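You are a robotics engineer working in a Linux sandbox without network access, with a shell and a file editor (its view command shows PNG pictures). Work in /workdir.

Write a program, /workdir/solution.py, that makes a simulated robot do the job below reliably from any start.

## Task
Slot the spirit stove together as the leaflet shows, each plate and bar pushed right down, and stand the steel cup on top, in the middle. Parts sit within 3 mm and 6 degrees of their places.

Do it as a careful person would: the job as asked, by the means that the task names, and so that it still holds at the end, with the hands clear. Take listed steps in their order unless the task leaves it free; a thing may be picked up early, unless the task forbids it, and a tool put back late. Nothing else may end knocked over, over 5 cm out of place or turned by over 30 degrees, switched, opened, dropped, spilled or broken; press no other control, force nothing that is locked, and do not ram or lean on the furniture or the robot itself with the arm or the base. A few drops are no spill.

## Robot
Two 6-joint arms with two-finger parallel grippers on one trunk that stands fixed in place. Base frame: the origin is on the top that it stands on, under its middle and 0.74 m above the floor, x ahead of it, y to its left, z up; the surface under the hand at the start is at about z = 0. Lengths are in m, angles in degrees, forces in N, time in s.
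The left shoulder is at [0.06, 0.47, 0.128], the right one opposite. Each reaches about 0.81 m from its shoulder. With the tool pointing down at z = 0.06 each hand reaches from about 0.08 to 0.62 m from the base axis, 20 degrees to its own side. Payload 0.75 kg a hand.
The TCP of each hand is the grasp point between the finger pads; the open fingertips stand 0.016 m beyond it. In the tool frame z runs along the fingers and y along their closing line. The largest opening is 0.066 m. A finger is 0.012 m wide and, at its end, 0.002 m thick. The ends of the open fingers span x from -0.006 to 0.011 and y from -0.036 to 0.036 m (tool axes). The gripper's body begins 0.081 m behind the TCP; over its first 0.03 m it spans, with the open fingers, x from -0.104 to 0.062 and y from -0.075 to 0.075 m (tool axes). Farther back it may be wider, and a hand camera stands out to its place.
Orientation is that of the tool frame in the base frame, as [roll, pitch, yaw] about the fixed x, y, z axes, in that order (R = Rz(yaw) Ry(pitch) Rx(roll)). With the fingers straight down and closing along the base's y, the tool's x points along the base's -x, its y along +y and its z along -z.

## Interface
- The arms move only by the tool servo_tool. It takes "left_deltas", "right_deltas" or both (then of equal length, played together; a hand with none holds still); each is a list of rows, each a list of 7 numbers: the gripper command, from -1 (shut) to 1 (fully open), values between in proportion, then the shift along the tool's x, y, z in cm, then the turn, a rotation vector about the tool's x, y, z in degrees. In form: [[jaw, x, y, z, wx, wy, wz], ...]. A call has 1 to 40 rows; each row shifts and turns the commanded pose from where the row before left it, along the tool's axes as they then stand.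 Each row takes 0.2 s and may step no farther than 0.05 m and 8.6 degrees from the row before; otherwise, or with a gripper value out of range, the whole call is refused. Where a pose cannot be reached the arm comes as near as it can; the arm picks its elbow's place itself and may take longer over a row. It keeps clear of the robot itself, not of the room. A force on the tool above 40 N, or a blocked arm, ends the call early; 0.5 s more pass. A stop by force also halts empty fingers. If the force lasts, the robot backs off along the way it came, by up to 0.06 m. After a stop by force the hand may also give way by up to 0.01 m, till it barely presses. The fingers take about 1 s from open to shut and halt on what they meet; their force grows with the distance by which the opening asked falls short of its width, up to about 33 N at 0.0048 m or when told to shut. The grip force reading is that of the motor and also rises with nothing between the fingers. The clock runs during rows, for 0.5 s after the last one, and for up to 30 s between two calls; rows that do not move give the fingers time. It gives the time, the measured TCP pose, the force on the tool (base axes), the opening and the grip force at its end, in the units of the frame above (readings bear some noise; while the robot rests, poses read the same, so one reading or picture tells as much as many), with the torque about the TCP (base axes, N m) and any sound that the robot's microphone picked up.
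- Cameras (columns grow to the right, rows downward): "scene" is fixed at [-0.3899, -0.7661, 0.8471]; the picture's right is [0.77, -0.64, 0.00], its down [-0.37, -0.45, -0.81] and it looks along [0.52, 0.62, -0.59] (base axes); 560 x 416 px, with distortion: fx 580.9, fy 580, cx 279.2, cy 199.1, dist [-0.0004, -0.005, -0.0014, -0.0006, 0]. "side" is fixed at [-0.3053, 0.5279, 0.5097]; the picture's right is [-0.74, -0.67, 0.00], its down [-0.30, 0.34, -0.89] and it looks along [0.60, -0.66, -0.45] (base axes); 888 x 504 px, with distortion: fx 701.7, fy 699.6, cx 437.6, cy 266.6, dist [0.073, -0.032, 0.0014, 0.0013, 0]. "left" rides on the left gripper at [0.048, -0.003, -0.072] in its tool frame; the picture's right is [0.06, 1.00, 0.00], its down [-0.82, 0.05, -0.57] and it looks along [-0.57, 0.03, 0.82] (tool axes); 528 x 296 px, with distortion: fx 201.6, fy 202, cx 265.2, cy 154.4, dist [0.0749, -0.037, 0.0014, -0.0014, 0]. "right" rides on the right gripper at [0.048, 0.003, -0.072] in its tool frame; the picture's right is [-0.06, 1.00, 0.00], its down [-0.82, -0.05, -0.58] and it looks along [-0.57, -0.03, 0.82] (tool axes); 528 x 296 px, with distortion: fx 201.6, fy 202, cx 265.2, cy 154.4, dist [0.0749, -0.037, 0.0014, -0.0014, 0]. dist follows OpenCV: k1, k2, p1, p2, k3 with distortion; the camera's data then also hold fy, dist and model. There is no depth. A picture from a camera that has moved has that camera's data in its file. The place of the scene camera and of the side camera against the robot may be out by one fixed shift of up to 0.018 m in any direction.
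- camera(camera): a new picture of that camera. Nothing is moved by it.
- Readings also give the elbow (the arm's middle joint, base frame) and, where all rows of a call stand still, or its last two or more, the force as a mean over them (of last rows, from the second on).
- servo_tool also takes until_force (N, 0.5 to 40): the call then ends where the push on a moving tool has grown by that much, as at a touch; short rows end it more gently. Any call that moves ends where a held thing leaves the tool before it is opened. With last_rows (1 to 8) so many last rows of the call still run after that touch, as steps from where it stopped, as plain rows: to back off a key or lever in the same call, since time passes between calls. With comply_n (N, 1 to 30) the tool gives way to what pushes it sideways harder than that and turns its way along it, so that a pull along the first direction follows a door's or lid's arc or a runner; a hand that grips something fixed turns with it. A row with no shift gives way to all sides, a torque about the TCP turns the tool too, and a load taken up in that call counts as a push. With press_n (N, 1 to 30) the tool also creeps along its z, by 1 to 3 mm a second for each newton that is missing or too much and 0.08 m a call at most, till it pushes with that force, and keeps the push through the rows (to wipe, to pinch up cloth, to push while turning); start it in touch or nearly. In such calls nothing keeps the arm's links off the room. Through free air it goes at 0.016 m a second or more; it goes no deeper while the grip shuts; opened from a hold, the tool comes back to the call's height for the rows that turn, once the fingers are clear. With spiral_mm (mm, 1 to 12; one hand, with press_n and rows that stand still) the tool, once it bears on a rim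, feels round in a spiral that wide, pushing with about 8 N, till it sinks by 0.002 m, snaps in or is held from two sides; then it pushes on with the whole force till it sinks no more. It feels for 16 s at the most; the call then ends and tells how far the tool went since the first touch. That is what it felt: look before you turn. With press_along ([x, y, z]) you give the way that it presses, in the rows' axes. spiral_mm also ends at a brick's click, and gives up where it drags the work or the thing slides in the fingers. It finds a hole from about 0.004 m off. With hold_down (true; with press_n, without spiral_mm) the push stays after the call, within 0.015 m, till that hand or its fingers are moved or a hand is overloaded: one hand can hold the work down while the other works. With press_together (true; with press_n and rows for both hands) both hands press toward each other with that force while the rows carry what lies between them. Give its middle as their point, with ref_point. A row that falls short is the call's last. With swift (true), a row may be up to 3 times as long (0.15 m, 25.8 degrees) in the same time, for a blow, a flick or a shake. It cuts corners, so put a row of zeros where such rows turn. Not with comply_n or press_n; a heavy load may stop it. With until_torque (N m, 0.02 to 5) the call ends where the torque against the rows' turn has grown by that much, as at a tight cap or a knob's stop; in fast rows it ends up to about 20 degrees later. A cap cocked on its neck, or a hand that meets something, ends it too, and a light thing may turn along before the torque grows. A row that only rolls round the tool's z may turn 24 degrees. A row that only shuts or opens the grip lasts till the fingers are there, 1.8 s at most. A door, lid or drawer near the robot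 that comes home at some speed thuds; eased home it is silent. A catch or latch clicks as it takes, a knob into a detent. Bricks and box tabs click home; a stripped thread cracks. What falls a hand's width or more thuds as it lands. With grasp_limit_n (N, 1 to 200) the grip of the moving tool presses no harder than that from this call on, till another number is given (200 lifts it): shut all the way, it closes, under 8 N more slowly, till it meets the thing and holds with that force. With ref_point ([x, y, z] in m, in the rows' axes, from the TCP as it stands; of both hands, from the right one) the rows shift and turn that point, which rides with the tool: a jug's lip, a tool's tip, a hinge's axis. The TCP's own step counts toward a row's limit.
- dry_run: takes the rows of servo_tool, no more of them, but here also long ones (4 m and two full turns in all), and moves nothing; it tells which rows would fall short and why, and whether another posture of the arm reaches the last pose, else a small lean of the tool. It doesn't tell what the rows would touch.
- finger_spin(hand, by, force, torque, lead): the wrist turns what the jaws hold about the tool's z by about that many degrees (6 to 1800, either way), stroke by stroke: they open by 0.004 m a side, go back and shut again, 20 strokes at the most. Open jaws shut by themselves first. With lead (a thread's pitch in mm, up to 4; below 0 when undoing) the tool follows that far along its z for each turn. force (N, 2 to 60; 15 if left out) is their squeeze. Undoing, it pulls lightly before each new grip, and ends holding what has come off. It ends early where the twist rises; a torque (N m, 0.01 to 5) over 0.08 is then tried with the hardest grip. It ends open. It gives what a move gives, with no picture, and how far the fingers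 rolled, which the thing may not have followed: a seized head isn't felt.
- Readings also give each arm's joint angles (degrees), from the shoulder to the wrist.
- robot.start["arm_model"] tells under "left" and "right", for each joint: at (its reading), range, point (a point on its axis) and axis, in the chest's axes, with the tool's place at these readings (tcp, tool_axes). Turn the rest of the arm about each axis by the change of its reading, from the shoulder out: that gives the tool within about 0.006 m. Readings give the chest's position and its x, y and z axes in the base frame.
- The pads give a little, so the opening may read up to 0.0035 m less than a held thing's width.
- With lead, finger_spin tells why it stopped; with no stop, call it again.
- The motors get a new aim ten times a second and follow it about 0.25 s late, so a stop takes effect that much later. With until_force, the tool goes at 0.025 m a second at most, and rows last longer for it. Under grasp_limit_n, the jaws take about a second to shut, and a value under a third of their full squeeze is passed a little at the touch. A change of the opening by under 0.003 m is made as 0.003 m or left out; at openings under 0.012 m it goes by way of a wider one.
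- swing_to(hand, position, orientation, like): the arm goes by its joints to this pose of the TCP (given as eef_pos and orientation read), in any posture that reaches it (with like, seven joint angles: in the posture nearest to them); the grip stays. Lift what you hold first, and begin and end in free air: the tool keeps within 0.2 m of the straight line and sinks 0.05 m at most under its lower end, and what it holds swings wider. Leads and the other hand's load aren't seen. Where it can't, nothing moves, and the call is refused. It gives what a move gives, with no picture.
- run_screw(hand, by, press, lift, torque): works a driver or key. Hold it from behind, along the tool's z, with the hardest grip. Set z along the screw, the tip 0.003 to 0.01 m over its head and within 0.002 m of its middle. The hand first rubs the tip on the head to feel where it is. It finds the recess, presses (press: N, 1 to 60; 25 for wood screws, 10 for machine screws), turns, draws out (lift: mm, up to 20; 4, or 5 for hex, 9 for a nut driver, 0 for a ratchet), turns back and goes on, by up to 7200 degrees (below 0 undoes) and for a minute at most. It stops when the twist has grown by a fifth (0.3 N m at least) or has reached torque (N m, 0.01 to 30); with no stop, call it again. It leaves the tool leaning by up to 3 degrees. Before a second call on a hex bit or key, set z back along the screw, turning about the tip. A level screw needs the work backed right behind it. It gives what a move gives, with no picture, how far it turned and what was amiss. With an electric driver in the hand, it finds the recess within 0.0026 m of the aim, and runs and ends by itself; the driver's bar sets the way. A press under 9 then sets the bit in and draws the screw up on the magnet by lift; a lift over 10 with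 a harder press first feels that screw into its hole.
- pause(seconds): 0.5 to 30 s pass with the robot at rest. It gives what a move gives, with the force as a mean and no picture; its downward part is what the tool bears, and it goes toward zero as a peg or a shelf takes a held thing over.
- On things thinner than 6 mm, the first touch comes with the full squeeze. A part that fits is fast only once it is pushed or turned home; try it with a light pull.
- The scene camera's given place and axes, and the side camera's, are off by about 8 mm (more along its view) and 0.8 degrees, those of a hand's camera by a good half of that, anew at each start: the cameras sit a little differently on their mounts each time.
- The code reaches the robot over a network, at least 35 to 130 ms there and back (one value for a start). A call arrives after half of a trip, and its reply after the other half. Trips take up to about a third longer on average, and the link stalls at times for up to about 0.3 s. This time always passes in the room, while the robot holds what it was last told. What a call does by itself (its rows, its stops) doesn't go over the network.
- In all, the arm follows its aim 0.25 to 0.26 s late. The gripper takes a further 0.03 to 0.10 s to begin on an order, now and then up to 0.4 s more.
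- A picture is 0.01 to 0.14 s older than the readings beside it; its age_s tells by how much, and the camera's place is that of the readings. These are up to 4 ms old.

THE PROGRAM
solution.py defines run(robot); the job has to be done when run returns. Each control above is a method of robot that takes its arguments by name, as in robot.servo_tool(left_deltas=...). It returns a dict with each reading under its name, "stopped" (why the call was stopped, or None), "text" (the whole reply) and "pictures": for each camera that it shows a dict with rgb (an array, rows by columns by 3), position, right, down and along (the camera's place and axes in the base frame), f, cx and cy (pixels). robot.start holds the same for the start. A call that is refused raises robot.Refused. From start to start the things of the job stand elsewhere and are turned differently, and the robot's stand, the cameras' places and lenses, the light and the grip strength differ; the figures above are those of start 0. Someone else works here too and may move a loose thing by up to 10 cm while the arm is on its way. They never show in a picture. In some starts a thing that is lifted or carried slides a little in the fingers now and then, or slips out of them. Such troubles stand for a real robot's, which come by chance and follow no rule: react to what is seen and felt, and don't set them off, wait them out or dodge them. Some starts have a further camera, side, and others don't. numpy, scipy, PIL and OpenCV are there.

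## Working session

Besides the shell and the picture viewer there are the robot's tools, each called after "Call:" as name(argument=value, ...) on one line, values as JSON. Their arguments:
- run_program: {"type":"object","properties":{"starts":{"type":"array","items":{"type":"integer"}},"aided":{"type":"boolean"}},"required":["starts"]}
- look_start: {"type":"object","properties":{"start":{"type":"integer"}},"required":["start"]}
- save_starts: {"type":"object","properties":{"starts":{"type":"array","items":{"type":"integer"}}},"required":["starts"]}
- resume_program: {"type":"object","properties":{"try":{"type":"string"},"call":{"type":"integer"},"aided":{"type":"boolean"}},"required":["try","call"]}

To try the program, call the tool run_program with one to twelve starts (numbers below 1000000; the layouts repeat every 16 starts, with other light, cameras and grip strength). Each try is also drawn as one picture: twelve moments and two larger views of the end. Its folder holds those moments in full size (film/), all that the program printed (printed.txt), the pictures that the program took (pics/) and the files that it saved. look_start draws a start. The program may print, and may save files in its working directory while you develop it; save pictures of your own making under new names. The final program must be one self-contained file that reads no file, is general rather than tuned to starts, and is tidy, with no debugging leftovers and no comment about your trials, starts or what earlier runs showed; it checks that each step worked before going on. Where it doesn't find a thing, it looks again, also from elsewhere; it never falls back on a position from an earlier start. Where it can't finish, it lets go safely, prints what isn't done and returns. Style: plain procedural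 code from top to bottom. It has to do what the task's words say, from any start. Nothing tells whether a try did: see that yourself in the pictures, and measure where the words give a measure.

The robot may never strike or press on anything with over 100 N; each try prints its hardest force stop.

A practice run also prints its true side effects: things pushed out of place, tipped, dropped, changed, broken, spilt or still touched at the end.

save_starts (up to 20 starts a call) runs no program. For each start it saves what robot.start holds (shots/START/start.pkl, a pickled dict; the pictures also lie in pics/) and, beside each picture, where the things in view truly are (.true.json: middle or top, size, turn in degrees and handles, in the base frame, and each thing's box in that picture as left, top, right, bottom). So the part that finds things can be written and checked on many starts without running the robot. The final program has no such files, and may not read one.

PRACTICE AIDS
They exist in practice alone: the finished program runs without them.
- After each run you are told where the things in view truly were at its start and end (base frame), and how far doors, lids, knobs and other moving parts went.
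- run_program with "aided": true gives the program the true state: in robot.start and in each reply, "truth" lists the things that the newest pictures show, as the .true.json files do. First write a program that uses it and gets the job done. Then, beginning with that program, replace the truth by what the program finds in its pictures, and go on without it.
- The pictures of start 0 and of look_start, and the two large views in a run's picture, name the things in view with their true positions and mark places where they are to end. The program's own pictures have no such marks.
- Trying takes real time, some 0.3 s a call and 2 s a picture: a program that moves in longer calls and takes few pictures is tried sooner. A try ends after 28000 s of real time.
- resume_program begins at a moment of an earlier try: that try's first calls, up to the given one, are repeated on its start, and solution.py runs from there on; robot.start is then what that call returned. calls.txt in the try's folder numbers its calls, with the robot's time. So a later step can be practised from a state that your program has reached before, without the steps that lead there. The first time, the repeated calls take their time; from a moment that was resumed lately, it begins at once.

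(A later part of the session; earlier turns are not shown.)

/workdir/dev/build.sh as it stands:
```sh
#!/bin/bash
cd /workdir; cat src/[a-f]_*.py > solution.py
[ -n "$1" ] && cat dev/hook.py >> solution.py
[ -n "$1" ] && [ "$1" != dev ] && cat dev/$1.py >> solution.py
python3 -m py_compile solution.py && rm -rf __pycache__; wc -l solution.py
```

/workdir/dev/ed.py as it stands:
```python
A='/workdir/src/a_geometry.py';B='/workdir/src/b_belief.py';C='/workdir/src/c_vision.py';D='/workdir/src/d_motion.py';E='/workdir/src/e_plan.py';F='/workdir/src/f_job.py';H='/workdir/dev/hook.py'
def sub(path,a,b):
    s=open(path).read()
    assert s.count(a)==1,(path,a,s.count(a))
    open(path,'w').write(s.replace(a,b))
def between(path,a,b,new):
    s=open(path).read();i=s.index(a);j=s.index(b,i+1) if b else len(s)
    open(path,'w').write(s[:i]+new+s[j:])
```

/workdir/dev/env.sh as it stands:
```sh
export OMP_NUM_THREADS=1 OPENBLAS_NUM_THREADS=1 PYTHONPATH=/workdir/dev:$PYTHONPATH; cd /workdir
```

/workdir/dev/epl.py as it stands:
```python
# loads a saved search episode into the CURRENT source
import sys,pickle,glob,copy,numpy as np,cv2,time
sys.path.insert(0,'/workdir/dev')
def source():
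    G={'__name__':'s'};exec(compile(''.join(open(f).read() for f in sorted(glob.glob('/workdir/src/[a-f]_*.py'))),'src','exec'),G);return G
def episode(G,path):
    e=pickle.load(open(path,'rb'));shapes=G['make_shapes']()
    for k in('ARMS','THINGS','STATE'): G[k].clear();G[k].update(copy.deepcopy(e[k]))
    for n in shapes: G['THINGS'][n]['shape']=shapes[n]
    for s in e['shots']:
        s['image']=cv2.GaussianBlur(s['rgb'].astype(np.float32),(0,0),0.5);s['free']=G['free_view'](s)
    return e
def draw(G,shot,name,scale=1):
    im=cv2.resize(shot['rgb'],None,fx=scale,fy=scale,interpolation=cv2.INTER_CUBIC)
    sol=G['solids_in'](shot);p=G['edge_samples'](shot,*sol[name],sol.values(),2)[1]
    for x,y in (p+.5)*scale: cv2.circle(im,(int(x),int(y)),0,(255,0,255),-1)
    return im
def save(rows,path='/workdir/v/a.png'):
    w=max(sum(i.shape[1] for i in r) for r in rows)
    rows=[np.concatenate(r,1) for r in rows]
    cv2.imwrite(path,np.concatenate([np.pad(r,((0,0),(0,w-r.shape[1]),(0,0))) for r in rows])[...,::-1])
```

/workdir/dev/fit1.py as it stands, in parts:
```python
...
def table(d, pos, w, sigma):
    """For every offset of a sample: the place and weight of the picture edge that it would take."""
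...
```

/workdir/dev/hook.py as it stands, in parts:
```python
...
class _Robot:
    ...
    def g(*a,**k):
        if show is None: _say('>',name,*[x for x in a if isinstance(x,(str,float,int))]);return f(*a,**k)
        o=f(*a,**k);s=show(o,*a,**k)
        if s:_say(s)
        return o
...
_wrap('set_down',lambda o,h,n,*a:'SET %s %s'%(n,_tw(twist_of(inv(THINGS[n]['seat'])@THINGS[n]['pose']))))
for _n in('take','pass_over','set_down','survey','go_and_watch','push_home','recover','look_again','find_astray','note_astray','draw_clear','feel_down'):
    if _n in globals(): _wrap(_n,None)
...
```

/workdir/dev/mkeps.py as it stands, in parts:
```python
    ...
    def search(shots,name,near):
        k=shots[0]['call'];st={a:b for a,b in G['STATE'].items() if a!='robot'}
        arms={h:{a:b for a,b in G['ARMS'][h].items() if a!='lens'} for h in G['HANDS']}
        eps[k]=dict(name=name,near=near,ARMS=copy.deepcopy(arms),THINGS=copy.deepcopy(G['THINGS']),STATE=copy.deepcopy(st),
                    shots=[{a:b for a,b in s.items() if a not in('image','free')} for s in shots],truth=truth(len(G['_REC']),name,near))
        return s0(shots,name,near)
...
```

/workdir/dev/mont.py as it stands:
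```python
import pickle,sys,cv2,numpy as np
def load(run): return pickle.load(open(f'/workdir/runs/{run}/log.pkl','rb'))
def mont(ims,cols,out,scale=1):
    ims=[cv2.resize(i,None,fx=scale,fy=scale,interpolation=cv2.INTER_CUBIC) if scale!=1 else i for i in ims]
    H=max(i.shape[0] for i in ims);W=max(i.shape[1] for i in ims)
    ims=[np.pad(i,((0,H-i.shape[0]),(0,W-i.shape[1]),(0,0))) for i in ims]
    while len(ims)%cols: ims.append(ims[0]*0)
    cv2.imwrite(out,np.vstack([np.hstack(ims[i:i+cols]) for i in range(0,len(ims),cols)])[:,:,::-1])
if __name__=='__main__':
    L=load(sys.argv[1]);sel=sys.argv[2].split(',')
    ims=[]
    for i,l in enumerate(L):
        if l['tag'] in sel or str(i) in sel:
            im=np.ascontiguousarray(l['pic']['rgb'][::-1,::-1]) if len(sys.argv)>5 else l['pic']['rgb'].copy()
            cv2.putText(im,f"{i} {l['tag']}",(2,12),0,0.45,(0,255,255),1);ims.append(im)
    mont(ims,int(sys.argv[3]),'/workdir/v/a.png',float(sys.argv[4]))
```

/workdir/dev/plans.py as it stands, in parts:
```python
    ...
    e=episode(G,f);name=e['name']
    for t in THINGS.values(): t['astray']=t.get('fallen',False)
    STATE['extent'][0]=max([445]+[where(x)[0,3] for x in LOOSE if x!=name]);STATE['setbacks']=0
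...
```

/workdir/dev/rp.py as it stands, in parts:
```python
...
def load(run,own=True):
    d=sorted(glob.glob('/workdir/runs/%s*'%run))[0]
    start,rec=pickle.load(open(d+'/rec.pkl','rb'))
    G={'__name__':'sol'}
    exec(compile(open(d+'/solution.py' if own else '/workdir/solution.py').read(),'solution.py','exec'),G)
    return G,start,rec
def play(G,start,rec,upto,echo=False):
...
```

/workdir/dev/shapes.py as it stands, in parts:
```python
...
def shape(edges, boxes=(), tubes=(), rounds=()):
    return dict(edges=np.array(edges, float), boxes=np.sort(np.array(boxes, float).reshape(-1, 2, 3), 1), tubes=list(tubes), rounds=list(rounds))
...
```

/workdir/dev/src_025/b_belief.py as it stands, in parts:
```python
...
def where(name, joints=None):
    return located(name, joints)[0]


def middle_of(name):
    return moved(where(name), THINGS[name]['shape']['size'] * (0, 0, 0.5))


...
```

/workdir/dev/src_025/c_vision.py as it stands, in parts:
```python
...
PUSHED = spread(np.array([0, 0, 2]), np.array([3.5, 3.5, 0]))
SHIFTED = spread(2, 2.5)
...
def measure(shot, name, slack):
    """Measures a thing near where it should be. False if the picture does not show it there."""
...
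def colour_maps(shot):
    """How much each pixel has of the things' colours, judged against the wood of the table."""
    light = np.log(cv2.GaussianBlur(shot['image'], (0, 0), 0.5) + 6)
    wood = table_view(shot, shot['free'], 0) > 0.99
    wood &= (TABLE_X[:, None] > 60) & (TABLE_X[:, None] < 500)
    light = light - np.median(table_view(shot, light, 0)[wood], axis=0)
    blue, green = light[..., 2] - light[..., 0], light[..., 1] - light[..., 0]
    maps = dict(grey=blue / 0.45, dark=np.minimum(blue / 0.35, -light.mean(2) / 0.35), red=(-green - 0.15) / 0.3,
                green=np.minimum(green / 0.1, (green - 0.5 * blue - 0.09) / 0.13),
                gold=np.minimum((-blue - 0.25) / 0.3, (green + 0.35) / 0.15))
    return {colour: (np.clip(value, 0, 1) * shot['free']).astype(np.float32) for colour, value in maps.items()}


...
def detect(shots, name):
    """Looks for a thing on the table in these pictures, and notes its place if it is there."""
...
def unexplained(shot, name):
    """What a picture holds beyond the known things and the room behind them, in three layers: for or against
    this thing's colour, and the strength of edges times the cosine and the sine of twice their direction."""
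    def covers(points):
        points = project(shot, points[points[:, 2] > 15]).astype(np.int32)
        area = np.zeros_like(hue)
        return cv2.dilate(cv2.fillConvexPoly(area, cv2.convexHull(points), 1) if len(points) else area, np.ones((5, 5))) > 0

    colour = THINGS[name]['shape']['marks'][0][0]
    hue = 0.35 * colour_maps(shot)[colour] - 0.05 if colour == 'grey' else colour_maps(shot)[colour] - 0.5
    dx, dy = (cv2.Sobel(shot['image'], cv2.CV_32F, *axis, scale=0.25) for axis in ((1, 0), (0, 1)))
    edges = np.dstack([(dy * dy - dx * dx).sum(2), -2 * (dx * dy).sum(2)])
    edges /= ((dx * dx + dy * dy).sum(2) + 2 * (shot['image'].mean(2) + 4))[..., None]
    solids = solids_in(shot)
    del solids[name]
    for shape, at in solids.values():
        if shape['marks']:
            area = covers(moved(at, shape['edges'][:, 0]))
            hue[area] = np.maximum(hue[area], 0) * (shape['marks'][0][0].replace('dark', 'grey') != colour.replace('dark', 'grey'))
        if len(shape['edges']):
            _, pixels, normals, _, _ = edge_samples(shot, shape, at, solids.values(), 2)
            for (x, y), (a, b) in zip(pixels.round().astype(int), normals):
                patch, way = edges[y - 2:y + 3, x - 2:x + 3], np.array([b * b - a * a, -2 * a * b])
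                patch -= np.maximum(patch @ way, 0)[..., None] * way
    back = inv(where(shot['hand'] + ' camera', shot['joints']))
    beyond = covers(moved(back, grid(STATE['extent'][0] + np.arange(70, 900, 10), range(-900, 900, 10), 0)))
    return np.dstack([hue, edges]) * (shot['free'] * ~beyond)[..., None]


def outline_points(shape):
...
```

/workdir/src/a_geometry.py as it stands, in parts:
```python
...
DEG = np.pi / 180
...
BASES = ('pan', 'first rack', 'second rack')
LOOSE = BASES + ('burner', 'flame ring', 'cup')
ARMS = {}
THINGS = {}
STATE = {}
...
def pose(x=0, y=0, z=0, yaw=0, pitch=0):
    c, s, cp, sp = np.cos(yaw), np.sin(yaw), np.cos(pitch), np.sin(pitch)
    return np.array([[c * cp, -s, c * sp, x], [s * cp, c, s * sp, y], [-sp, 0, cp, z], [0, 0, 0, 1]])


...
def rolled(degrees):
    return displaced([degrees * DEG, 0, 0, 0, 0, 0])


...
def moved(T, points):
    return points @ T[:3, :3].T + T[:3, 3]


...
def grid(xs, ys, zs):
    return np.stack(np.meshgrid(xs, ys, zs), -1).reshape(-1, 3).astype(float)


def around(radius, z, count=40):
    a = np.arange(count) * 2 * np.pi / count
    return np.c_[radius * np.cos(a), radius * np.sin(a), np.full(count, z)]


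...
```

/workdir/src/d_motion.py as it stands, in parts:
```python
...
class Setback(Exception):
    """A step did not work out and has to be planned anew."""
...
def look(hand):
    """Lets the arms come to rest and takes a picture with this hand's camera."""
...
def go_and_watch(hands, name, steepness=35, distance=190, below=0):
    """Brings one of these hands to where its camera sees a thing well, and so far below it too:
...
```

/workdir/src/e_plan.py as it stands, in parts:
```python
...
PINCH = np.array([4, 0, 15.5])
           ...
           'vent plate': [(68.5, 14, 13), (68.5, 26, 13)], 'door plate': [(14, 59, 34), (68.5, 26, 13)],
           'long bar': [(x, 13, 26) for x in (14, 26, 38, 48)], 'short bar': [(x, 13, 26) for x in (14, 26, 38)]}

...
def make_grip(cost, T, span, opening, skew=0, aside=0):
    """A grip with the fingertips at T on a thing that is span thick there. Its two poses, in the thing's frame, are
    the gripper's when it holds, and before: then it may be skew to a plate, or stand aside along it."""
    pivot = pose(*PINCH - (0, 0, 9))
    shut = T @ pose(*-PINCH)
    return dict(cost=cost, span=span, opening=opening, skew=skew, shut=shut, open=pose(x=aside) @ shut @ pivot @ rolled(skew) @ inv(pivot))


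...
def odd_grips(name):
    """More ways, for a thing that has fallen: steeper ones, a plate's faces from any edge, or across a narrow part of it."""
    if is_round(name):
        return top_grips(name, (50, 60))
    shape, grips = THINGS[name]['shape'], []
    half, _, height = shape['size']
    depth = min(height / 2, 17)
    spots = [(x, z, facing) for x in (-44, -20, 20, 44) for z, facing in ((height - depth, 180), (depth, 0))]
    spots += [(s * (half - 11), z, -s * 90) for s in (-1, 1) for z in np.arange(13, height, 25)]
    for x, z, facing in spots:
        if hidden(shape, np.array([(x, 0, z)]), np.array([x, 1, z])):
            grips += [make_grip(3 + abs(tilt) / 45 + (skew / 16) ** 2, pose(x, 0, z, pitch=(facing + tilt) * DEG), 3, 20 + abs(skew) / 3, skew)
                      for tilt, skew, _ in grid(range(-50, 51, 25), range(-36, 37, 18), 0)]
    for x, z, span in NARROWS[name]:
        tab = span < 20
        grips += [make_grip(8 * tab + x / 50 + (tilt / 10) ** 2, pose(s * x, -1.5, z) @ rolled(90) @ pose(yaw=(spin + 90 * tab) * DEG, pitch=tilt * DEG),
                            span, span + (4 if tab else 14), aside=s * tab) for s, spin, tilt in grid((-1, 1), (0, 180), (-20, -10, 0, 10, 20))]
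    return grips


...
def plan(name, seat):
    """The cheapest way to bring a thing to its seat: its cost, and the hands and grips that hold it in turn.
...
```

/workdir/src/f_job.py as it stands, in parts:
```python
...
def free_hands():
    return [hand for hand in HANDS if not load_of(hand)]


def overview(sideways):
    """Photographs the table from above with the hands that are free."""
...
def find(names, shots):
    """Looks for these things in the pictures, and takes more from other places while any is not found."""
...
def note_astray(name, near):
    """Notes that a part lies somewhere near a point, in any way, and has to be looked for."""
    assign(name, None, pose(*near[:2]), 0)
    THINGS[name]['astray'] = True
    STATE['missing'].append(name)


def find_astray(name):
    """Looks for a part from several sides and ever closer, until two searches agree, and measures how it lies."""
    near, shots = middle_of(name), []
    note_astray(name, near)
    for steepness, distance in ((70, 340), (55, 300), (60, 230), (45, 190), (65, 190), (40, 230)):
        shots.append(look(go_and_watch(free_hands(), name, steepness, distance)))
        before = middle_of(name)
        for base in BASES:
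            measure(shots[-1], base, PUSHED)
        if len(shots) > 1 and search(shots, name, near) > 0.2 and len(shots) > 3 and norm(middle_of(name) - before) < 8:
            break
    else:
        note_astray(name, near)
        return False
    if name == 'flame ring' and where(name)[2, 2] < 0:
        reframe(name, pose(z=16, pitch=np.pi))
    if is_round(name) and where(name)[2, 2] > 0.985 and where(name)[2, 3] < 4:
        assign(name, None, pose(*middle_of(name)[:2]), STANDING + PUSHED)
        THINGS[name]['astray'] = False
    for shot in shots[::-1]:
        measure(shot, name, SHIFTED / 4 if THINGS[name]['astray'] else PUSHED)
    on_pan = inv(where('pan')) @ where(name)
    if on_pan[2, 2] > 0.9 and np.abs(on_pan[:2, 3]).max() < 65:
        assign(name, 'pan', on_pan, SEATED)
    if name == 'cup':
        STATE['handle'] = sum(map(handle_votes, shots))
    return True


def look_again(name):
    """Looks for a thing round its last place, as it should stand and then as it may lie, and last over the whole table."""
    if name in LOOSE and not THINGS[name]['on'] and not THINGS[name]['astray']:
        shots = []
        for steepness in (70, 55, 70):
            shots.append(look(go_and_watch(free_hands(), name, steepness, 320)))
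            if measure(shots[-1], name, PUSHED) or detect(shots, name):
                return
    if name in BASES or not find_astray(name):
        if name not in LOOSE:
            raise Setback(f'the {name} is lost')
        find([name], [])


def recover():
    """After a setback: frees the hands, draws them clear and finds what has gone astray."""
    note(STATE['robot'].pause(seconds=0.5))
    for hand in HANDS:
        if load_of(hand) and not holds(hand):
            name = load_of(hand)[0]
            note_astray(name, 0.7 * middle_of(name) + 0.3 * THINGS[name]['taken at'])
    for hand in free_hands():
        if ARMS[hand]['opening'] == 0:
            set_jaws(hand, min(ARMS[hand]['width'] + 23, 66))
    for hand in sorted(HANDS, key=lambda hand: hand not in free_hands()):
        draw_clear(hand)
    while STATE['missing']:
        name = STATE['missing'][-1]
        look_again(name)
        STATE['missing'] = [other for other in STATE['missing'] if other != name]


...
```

```bash
. /workdir/dev/env.sh; sleep 500; cat /tmp/m1.txt /tmp/m2.txt; pgrep -f mkeps
```

```text
025_start108 120 flame ring 4 ([0.418, 0.153, 0.008], 0)
025_start108 257 second side plate 4 ([0.293, -0.099, 0.05], 11)
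025_start108 509 long bar 4 ([0.22, 0.14, 0.095], 0)
025_start108 601 short bar 4 ([0.268, -0.013, 0.002], 90)
025_start109 69 burner 4 ([0.23, 0.264, 0.041], 0)
025_start109 261 second side plate 4 ([0.238, -0.023, 0.05], 0)
025_start109 605 cup 6 ([0.427, 0.417, 0.025], 90)
025_start110 120 flame ring 4 ([0.356, 0.081, 0.008], 0)
025_start110 149 flame ring 4 ([0.277, 0.089, 0.022], 19)
025_start110 235 first side plate 4 ([0.171, 0.302, 0.05], 0)
025_start110 321 second side plate 4 ([0.164, -0.195, 0.05], 3)
025_start110 609 long bar 4 ([0.178, 0.268, 0.019], 116)
025_start110 782 cup 4 ([0.372, -0.051, 0.035], 0)
025_start112 175 first side plate 4 ([0.198, 0.149, 0.026], 131)
025_start112 287 second side plate 4 ([0.214, -0.34, 0.008], 99)
025_start112 426 vent plate 4 ([0.198, 0.21, 0.023], 90)
025_start112 616 long bar 4 ([0.175, 0.175, 0.025], 0)
025_start112 703 short bar 6 ([0.211, -0.188, 0.025], 0)
025_start112 722 short bar 6 ([0.211, -0.188, 0.025], 0)
025_start112 741 short bar 6 ([0.211, -0.188, 0.025], 0)
025_start113 69 burner 4 ([0.322, 0.149, 0.031], 13)
025_start113 208 first side plate 4 ([0.292, 0.283, 0.021], 120)
025_start113 336 second side plate 4 ([0.249, -0.207, 0.002], 90)
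025_start113 364 second side plate 4 ([0.251, -0.207, 0.002], 90)
025_start113 392 second side plate 4 ([0.253, -0.209, 0.002], 90)
025_start113 639 long bar 4 ([0.253, 0.332, 0.014], 90)
025_start111 67 burner 4 ([0.44, 0.379, 0.019], 0)
025_start111 96 burner 4 ([0.439, 0.379, 0.019], 0)
025_start111 176 flame ring 4 ([0.411, 0.209, 0.008], 0)
025_start111 260 first side plate 4 ([0.305, 0.309, 0.013], 107)
```

```bash
. /workdir/dev/env.sh; python3 dev/srch.py 112_7 108_257 109_261 'KS=[2,4]'
```

```text
025_108_257 second side   11  | 0.05 d  8 t   2 y  2    | 0.21 d  3 t   2 y -1    4s
025_109_261 second side    0  | 0.08 d 17 t  14 y  1 XX | 0.24 d  1 t   1 y -0    4s
025_112_703 short bar      0  | 0.42 d241 t  28 y-84 XX | 0.04 d263 t  47 y-70 XX 4s
025_112_722 short bar      0  | 0.30 d229 t  58 y-77 XX | 0.20 d225 t  81 y  0 XX 4s
025_112_741 short bar      0  | 0.39 d197 t  74 y-68 XX | 0.23 d280 t  17 y  4 XX 4s
3 of 10
```

View /workdir/v/a.png

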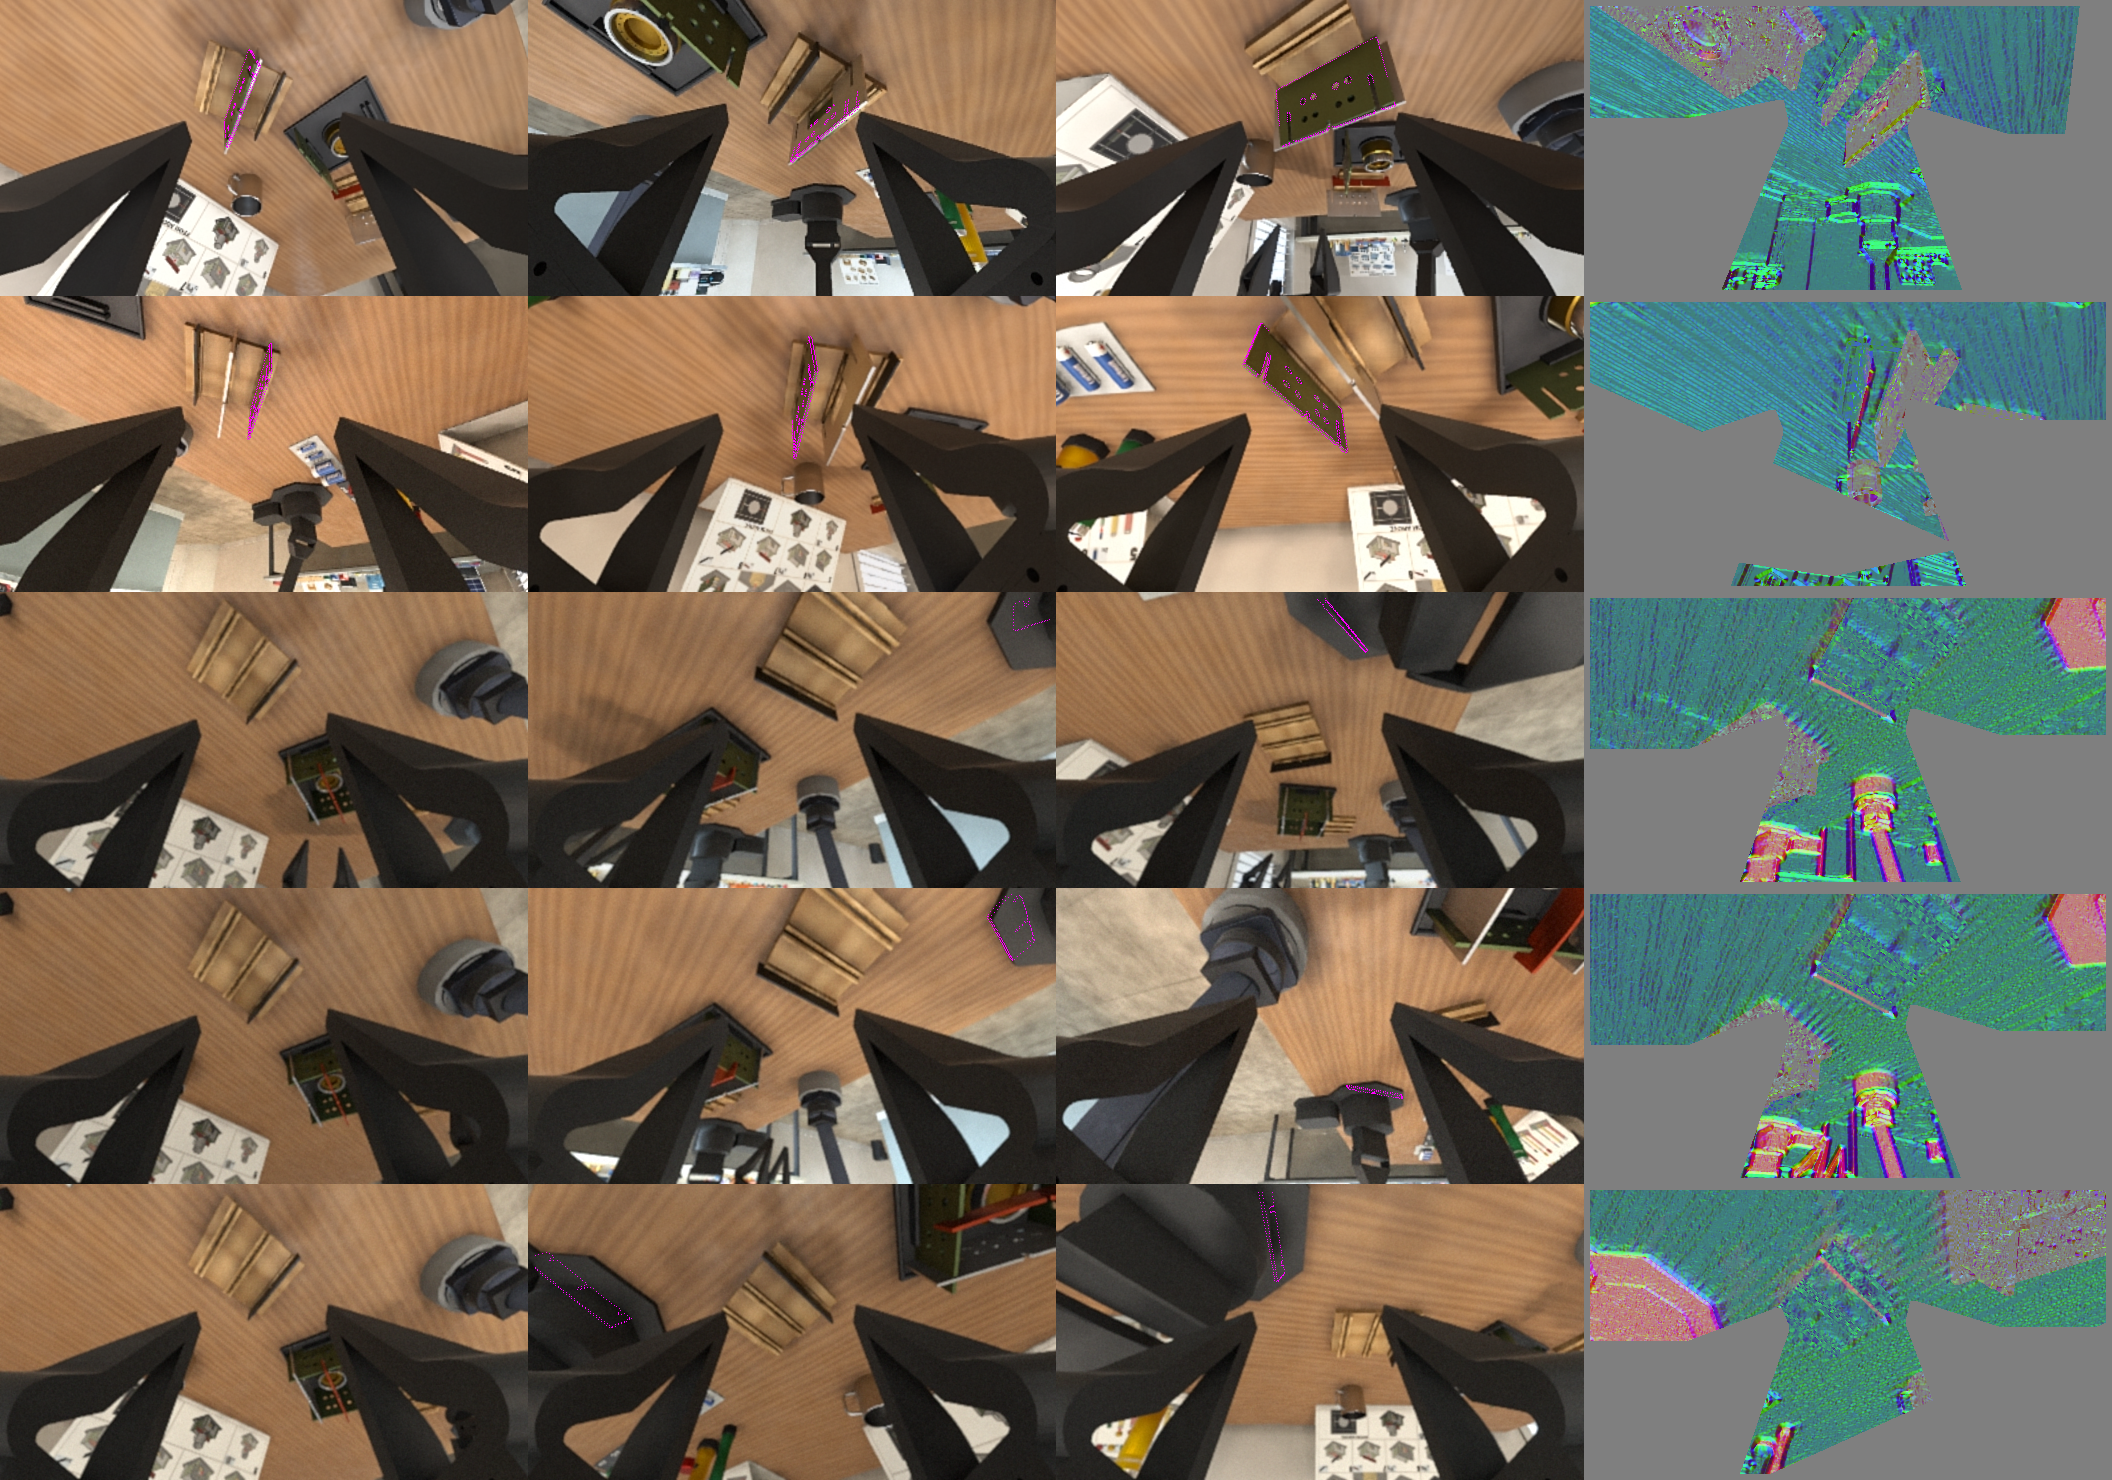

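```bash
. /workdir/dev/env.sh; cat > /tmp/p.py <<'E'
from ed import *
sub(C,"""    maps = dict(grey=blue / 0.45, dark=np.minimum(blue / 0.35, -light.mean(2) / 0.35), red=(-green - 0.15) / 0.3,
""","""    shade = -light.mean(2)
    maps = dict(grey=blue / 0.45, dark=np.minimum(blue, shade) / 0.35, black=(shade - 0.55) / 0.4, red=(-green - 0.15) / 0.3,
""")
sub(C,"""    colour = THINGS[name]['shape']['marks'][0][0]
    hue = 0.35 * colour_maps(shot)[colour] - 0.05 if colour == 'grey' else colour_maps(shot)[colour] - 0.5
""","""    colour, maps = THINGS[name]['shape']['marks'][0][0], colour_maps(shot)
    hue = 0.35 * maps[colour] - 0.05 if colour == 'grey' else maps[colour.replace('dark', 'black')] - 0.5
""")
sub(C,"""            hue[area] = np.maximum(hue[area], 0) * (shape['marks'][0][0].replace('dark', 'grey') != colour.replace('dark', 'grey'))
""","""            hue[area] = np.maximum(hue[area], 0) * (colour not in ('dark', 'grey', shape['marks'][0][0]))
""")
sub(C,"""    beyond = covers(moved(back, grid(STATE['extent'][0] + np.arange(70, 900, 10), range(-900, 900, 10), 0)))
""","""    beyond = covers(moved(back, grid(STATE['extent'][0] + np.arange(70, 900, 10), range(-900, 900, 10), 0)))
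    for foot in [np.zeros(3)] + [arm['shoulder'] * (1, 1, 0) for arm in ARMS.values()]:
        beyond |= covers(moved(back, foot + np.concatenate([around(75, z) for z in range(0, 200, 20)])))
""")
sub(C,"beyond the known things and the room behind them,","beyond the known things, the robot and the room behind,")
E
python3 /tmp/p.py; cat > dev/srch2.sh <<'E'
#!/bin/bash
. /workdir/dev/env.sh; python3 dev/srch.py 023_10[0-5] 024_2 "$@" > /tmp/s1.txt 2>&1 & python3 dev/srch.py 023_10[67] 025_ "$@" > /tmp/s2.txt 2>&1; wait; cat /tmp/s1.txt /tmp/s2.txt
E
dev/srch2.sh 'KS=[4]' | awk '{ if ($0 ~ /XX|of|Error|short/ || $(NF-7)<0.3) print }' | cut -c1-100
```

```text
023_101_072 second side    0  | 0.25 d  4 t   0 y -0    4s
023_105_075 door plate     5  | 0.29 d  6 t  -0 y -1    4s
21 of 21
025_108_257 second side   11  | 0.21 d  4 t   1 y -1    4s
025_108_509 long bar       0  | 0.49 d 10 t  12 y  0 XX 5s
025_108_601 short bar     90  | 0.35 d  2 t  -3 y -0    5s
025_109_261 second side    0  | 0.29 d  1 t   0 y -0    4s
025_109_605 cup           90  | 0.06 d225 t -27 y  0 XX 4s
025_112_616 long bar       0  | 0.53 d  4 t  10 y  0 XX 4s
025_112_703 short bar      0  | 0.25 d  5 t  16 y  2 XX 4s
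025_112_722 short bar      0  | 0.14 d  5 t  10 y  0 XX 4s
025_112_741 short bar      0  | 0.14 d  4 t   3 y -0    4s
025_113_639 long bar      90  | 0.73 d  5 t  11 y  1 XX 4s
30 of 36
```

```bash
. /workdir/dev/env.sh; cat > /tmp/p.py <<'E'
from ed import *
sub(C,"""    maps = dict(grey=blue / 0.45, dark=np.minimum(blue, shade) / 0.35, black=(shade - 0.55) / 0.4, red=(-green - 0.15) / 0.3,
""","""    dark = np.minimum(blue, shade) / 0.35
    maps = dict(grey=blue / 0.45, dark=dark, black=np.maximum(dark, (shade - 0.55) / 0.4), red=(-green - 0.15) / 0.3,
""")
sub(C,"""        if shape['marks']:
            area = covers(moved(at, shape['edges'][:, 0]))
            hue[area] = np.maximum(hue[area], 0) * (colour not in ('dark', 'grey', shape['marks'][0][0]))
        if len(shape['edges']):
""","""        if len(shape['edges']):
            area = covers(moved(at, shape['edges'][:, 0]))
            hue[area] = np.maximum(hue[area], 0) * (not shape['marks'] or colour not in ('dark', 'grey', shape['marks'][0][0]))
""")
E
python3 /tmp/p.py; dev/srch2.sh 'KS=[4]' | awk '{ if ($0 ~ /XX|of|Error|short/ || $(NF-7)<0.3) print }' | cut -c1-100
```

```text
023_101_072 second side    0  | 0.33 d 23 t  33 y -6 XX 4s
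20 of 21
025_108_257 second side   11  | 0.23 d  3 t   5 y -0    5s
025_108_509 long bar       0  | 0.53 d  4 t  18 y  0 XX 4s
025_108_601 short bar     90  | 0.85 d  3 t  -5 y -0    4s
025_109_605 cup           90  | 0.05 d226 t -26 y  0 XX 6s
025_112_703 short bar      0  | 0.34 d  3 t  15 y  1 XX 4s
025_112_722 short bar      0  | 0.24 d  4 t   7 y  0    4s
025_112_741 short bar      0  | 0.26 d  4 t   3 y  0    4s
025_113_639 long bar      90  | 0.75 d  5 t  12 y  1 XX 4s
32 of 36
```

```bash
. /workdir/dev/env.sh; cat > /tmp/p.py <<'E'
from ed import *
sub(C,"""            hue[area] = np.maximum(hue[area], 0) * (not shape['marks'] or colour not in ('dark', 'grey', shape['marks'][0][0]))
""","""            alike_in_colour = shape['marks'] and colour in ('dark', 'grey', shape['marks'][0][0])
            hue[area] = 0 if alike_in_colour else np.maximum(hue[area], 0 if shape['marks'] else -0.2)
""")
sub(F,"search(shots, name, near) > 0.2 and","search(shots, name, near) > 0.16 and")
sub(E,"'long bar': [(x, 13, 26) for x in (14, 26, 38, 48)], 'short bar': [(x, 13, 26) for x in (14, 26, 38)]}",
      "'long bar': [(x, 13, 26) for x in (14, 26, 38, 48, 68)], 'short bar': [(x, 13, 26) for x in (14, 26, 38, 58)]}")
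sub(E,"""        tab = span < 20
        grips += [make_grip(8 * tab + x / 50 + (tilt / 10) ** 2, pose(s * x, -1.5, z) @ rolled(90) @ pose(yaw=(spin + 90 * tab) * DEG, pitch=tilt * DEG),
                            span, span + (4 if tab else 14), aside=s * tab) for s, spin, tilt in grid((-1, 1), (0, 180), (-20, -10, 0, 10, 20))]
""","""        tab = span < 20
        for s, spin, tilt in grid((-1, 1), (0, 180), (-20, -10, 0, 10, 20)):
            T = pose(s * x, -1.5, z) @ rolled(90) @ pose(yaw=(spin + 90 * tab) * DEG, pitch=tilt * DEG)
            grips += [make_grip(32 / play + x / 50 + (tilt / 10) ** 2, T, span, span + play, aside=s * tab) for play in ((4,) if tab else (6, 14))]
""")
E
python3 /tmp/p.py; dev/srch2.sh 'KS=[4]' | awk '{ if ($0 ~ /XX|of|Error|short/ || $(NF-7)<0.3) print }' | cut -c1-100; sed -i "s/    for t in THINGS.values(): t\['astray'\]=t.get('fallen',False)/    for t in THINGS.values(): t['astray']=t.get('astray',t.get('fallen',False))/" dev/plans.py; python3 dev/plans.py 108_601 113_639 110_609 112_287 2>&1 | cut -c1-200
```

```text
023_101_072 second side    0  | 0.27 d  4 t   1 y -1    4s
023_105_075 door plate     5  | 0.29 d  6 t  -0 y -1    4s
21 of 21
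025_108_257 second side   11  | 0.22 d  3 t   5 y -0    4s
025_108_601 short bar     90  | 0.85 d  3 t  -6 y -0    4s
025_109_605 cup           90  | 0.06 d225 t -27 y  0 XX 4s
025_112_703 short bar      0  | 0.32 d  3 t  15 y  1 XX 4s
025_112_722 short bar      0  | 0.22 d  4 t   9 y -0    4s
025_112_741 short bar      0  | 0.25 d  4 t   2 y  0    4s
025_113_639 long bar      90  | 0.74 d  5 t  22 y  1 XX 4s
33 of 36
108_601 short bar 90 12.8 r [-58 -2 13] z[ 0. -1. 0.] s26 k0 > l [19 0 14] z[ 0. 0. -1.] s3 k0  meet 0.2 1s
110_609 long bar 116 8.1 l [-68 -2 13] z[ 0. -1. 0.] s26 k0 > r [40 0 14] z[-0.2 0. -1. ] s3 k0  meet 0.4 1s
112_287 second sid 99 12.2 r [58 -2 50] z[ 0. -1. 0.2] s13 k0 > l [ 0 0 58] z[ 0.2 0. -1. ] s3 k0  meet 0.3 1s
113_639 long bar 90 8.8 l [68 -2 13] z[ 0. -1. 0.] s26 k0 > r [-19 0 16] z[ 0.5 0. -0.8] s3 k0  meet 0.1 2s
```

```bash
. /workdir/dev/env.sh; sed -i 's/(14, 26, 38, 48, 68)/(14, 26, 38, 48, 66)/; s/(14, 26, 38, 58)/(14, 26, 38, 57)/' src/e_plan.py; python3 dev/plans.py 108_601 113_639 2>&1 | cut -c1-200;  W=170 dev/lg.sh 025_start109 590 606 'fit|steer|nudge'; ls runs/025_start109/film
```

```text
108_601 short bar 90 13.2 l [-57 -2 13] z[ 0.2 -1. 0. ] s26 k0 > r [19 0 15] z[ 0.4 0. -0.9] s3 k0  meet 0.0 1s
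113_639 long bar 90 8.9 l [-66 -2 13] z[ 0. -1. 0.] s26 k0 > r [19 0 16] z[-0.5 0. -0.8] s3 k0  meet 0.2 2s
595 TRUE steel cup [387. 136. 35.] P [191.8 127.7] yaw -42.0 tilt 0 [0. 70.]
595 jaws left 0 -> 3.7
596 TRUE steel cup [387. 137. 37.] P [191. 128.3] yaw -42.0 tilt 1 [1. 72.]
597 TRUE steel cup [387. 137. 46.] P [191. 128.3] yaw -42.0 tilt 0 [11. 82.]
598 TRUE steel cup [387. 137. 85.] P [191. 128.3] yaw -42.0 tilt 0 [49. 120.]
598 plan cup cost 0.0 left [0.2 -31.2 48.8] z[0. 0. -1.] span 4 skew 0
598 > set_down left cup pan
598 DROP cup row 7
599 TRUE door plate [204. 189. 44.] P [49.9 0.6] yaw 33.0 tilt 0 [6. 82.]
599 TRUE vent plate [151. 273. 44.] P [-49.4 0.2] yaw -147.0 tilt 0 [6. 82.]
599 TRUE steel cup [422. 418. 29.] P [-28.8 306.9] yaw 61.0 tilt 85 [-26. 83.]
600 TRUE steel cup [427. 417. 25.] P [-25.3 310.6] yaw 62.0 tilt 90 [-26. 76.]
600 SETBACK the cup has slipped from the left hand
600 > recover
601 > note_astray cup
602 jaws left 23.0 -> 23.0
602 > lift_clear left
602 > lift_clear right
602 > look_again cup
602 > find_astray cup
602 > note_astray cup
602 > go_and_watch cup 70 340
605 > go_and_watch cup 55 300
00_0s.png
01_46s.png
02_125s.png
03_181s.png
04_250s.png
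05_350s.png
06_536s.png
07_731s.png
08_909s.png
09_1062s.png
10_1320s.png
11_1484s.png
```

```bash
. /workdir/dev/env.sh; cat > dev/t28.py <<'E'
import sys,copy;sys.path.insert(0,'/workdir/dev')
from rp import *
G,start,rec=load('025_start109')
G['search']=lambda *a:0
play(G,start,rec,600)
shots=[]
for i,(m,k,o) in enumerate(rec[:696]):
    if m=='camera' and i>=600:
        G['note'](rec[i-1][2]);s=G['make_shot'](k['camera'],o['pictures'][k['camera']]);s['call']=i+1;shots.append(s)
st={a:b for a,b in G['STATE'].items() if a!='robot'}
arms={h:{a:b for a,b in G['ARMS'][h].items() if a!='lens'} for h in G['HANDS']}
pickle.dump(dict(name='cup',near=np.array([247.6,234.3,35]),ARMS=arms,THINGS=G['THINGS'],STATE=st,shots=[{a:b for a,b in s.items() if a not in('image','free')} for s in shots],lens={h:{a:b for a,b in G['ARMS'][h]['lens'].items()} for h in G['HANDS']}),open('/workdir/dev/cup109.pkl','wb'))
print([(s['call'],s['hand']) for s in shots],G['STATE']['extent'])
mont([s['rgb'] for s in shots[6:18]],3,'/workdir/v/a.png')
E
python3 dev/t28.py
```

```text
[(605, 'left'), (608, 'left'), (611, 'left'), (614, 'left'), (617, 'left'), (620, 'left'), (624, 'left'), (627, 'left'), (630, 'left'), (633, 'left'), (637, 'right'), (640, 'right'), (643, 'right'), (646, 'right'), (650, 'left'), (653, 'left'), (656, 'left'), (659, 'left'), (663, 'right'), (666, 'right'), (669, 'right'), (673, 'left'), (676, 'left'), (679, 'left'), (682, 'left'), (686, 'right'), (689, 'right'), (692, 'right'), (695, 'right')] [445. 435. 300.]DIVERGED 92 servo_tool pause
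```

View /workdir/v/a.png

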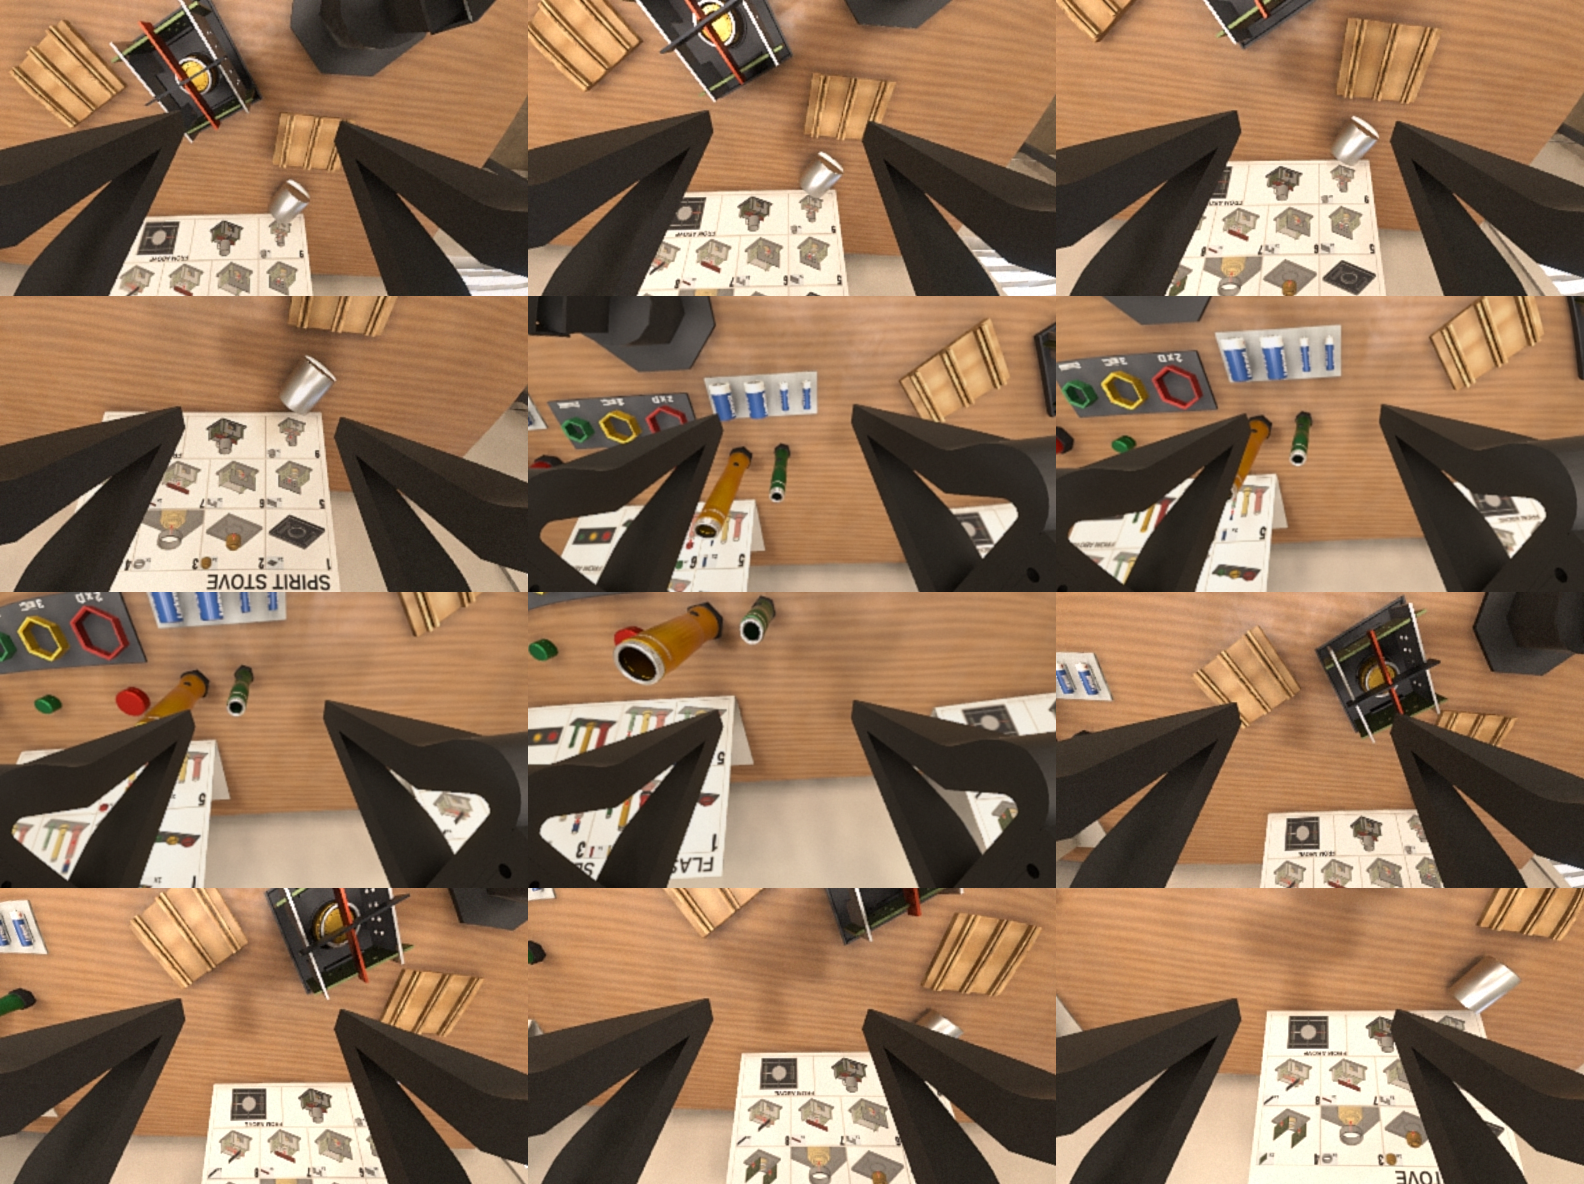

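```bash
. /workdir/dev/env.sh; cat > dev/t29.py <<'E'
from epl import *
G=source();np.set_printoptions(precision=1,suppress=True);globals().update({k:v for k,v in G.items() if not k.startswith('__')})
all_=episode(G,'/workdir/dev/cup109.pkl')['shots']
e=episode(G,'/workdir/dev/eps/025_109_605.pkl');near=e['near'];STATE['setbacks']=0
def desc(n):
    T=where(n);return '%s tilt %.0f z %s'%(middle_of(n),np.degrees(np.arccos(T[2,2])),T[:3,2])
for sel in ((6,7,8,9),(14,15,16,17),(21,22,23,24)):
    shots=[all_[i] for i in sel];res=[];t0=time.time()
    for x,y,_ in grid((150,300,450),(0,150,300,450),0):
        res.append((round(search(shots,'cup',np.array([x,y,0])),2),desc('cup')))
    print(sel,sorted(res)[::-1][:4],time.time()-t0)
shots=[all_[i] for i in (7,8,9,17,24)]
print(search(shots,'cup',np.array([430,420,0])),desc('cup'))
for s in shots: measure(s,'cup',SHIFTED/4)
print(desc('cup'),STATE['extent'])
save([[draw(G,s,'cup') for s in shots[:3]]])
c,chain=plan('cup',where('pan')@pose(z=94));print(c,[(h,moved(g['shut'],PINCH),g['shut'][:3,2]) for h,g in chain])
E
python3 dev/t29.py
```

```text
(6, 7, 8, 9) [(np.float64(0.53), '[443.1 417.5  41.1] tilt 69 z [0.3 0.9 0.4]'), (np.float64(0.53), '[442.9 417.9  41. ] tilt 69 z [0.3 0.9 0.4]'), (np.float64(0.48), '[444.1 417.5  41.9] tilt 68 z [0.3 0.9 0.4]'), (np.float64(0.47), '[442.6 414.3  39.6] tilt 74 z [0.4 0.8 0.3]')] 60.91447472572327
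(14, 15, 16, 17) [(np.float64(0.21), '[436.7 420.2  45.9] tilt 46 z [0.4 0.6 0.7]'), (np.float64(0.2), '[133.9 443.   31.8] tilt 89 z [-1. -0.  0.]'), (np.float64(0.16), '[436.6 419.9  46. ] tilt 46 z [0.4 0.6 0.7]'), (np.float64(0.16), '[435.3 420.7  46. ] tilt 47 z [0.4 0.6 0.7]')] 61.776915073394775
(21, 22, 23, 24) [(np.float64(0.39), '[442.1 419.4  45.1] tilt 56 z [0.3 0.8 0.6]'), (np.float64(0.32), '[440.9 418.3  46.2] tilt 56 z [0.3 0.8 0.6]'), (np.float64(0.32), '[440.8 416.9  47. ] tilt 56 z [0.3 0.8 0.6]'), (np.float64(0.3), '[440.5 417.4  47.5] tilt 57 z [0.3 0.8 0.5]')] 57.78589701652527
0.556922404308944 [440.2 415.   42.3] tilt 67 z [0.4 0.8 0.4]
[426.7 415.2  37.1] tilt 73 z [0.4 0.9 0.3] [445. 435. 300.]
inf []
```

```bash
. /workdir/dev/env.sh; cat > /tmp/p.py <<'E'
from ed import *
between(F,"def look_again(","def recover(",'''def scan(name):
    """Searches the whole table for a part that has gone far, and notes where it seems to be."""
    shots, finds = overview(280), []
    for spot in grid((170, 290, 410), np.linspace(-STATE['extent'][2], STATE['extent'][1], 6), 0):
        own = [shot for shot in shots if (shot['hand'] == 'left') == (spot[1] > 40)]
        finds.append((search(own or shots, name, spot), middle_of(name)))
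    note_astray(name, max(finds, key=lambda entry: entry[0])[1])


def look_again(name):
    """Looks for a thing round its last place, as it should stand and then as it may lie, and last over the whole table."""
    if name in LOOSE and not THINGS[name]['on'] and not THINGS[name]['astray']:
        shots = []
        for steepness in (70, 55, 70):
            shots.append(look(go_and_watch(free_hands(), name, steepness, 320)))
            if measure(shots[-1], name, PUSHED) or detect(shots, name):
                return
    if name in BASES:
        find([name], [])
    elif not find_astray(name):
        scan(name)
        if not find_astray(name):
            raise Setback(f'the {name} is lost')


''')
sub(H,"'find_astray',","'find_astray','scan',")
E
python3 /tmp/p.py; dev/build.sh dev
```

```text
1880 solution.pyTraceback (most recent call last):
  File "/tmp/p.py", line 28, in <module>
    sub(H,"'find_astray',","'find_astray','scan',")
    ~~~^^^^^^^^^^^^^^^^^^^^^^^^^^^^^^^^^^^^^^^^^^^^
  File "/workdir/dev/ed.py", line 4, in sub
    assert s.count(a)==1,(path,a,s.count(a))
           ^^^^^^^^^^^^^
AssertionError: ('/workdir/dev/hook.py', "'find_astray',", 2)
```

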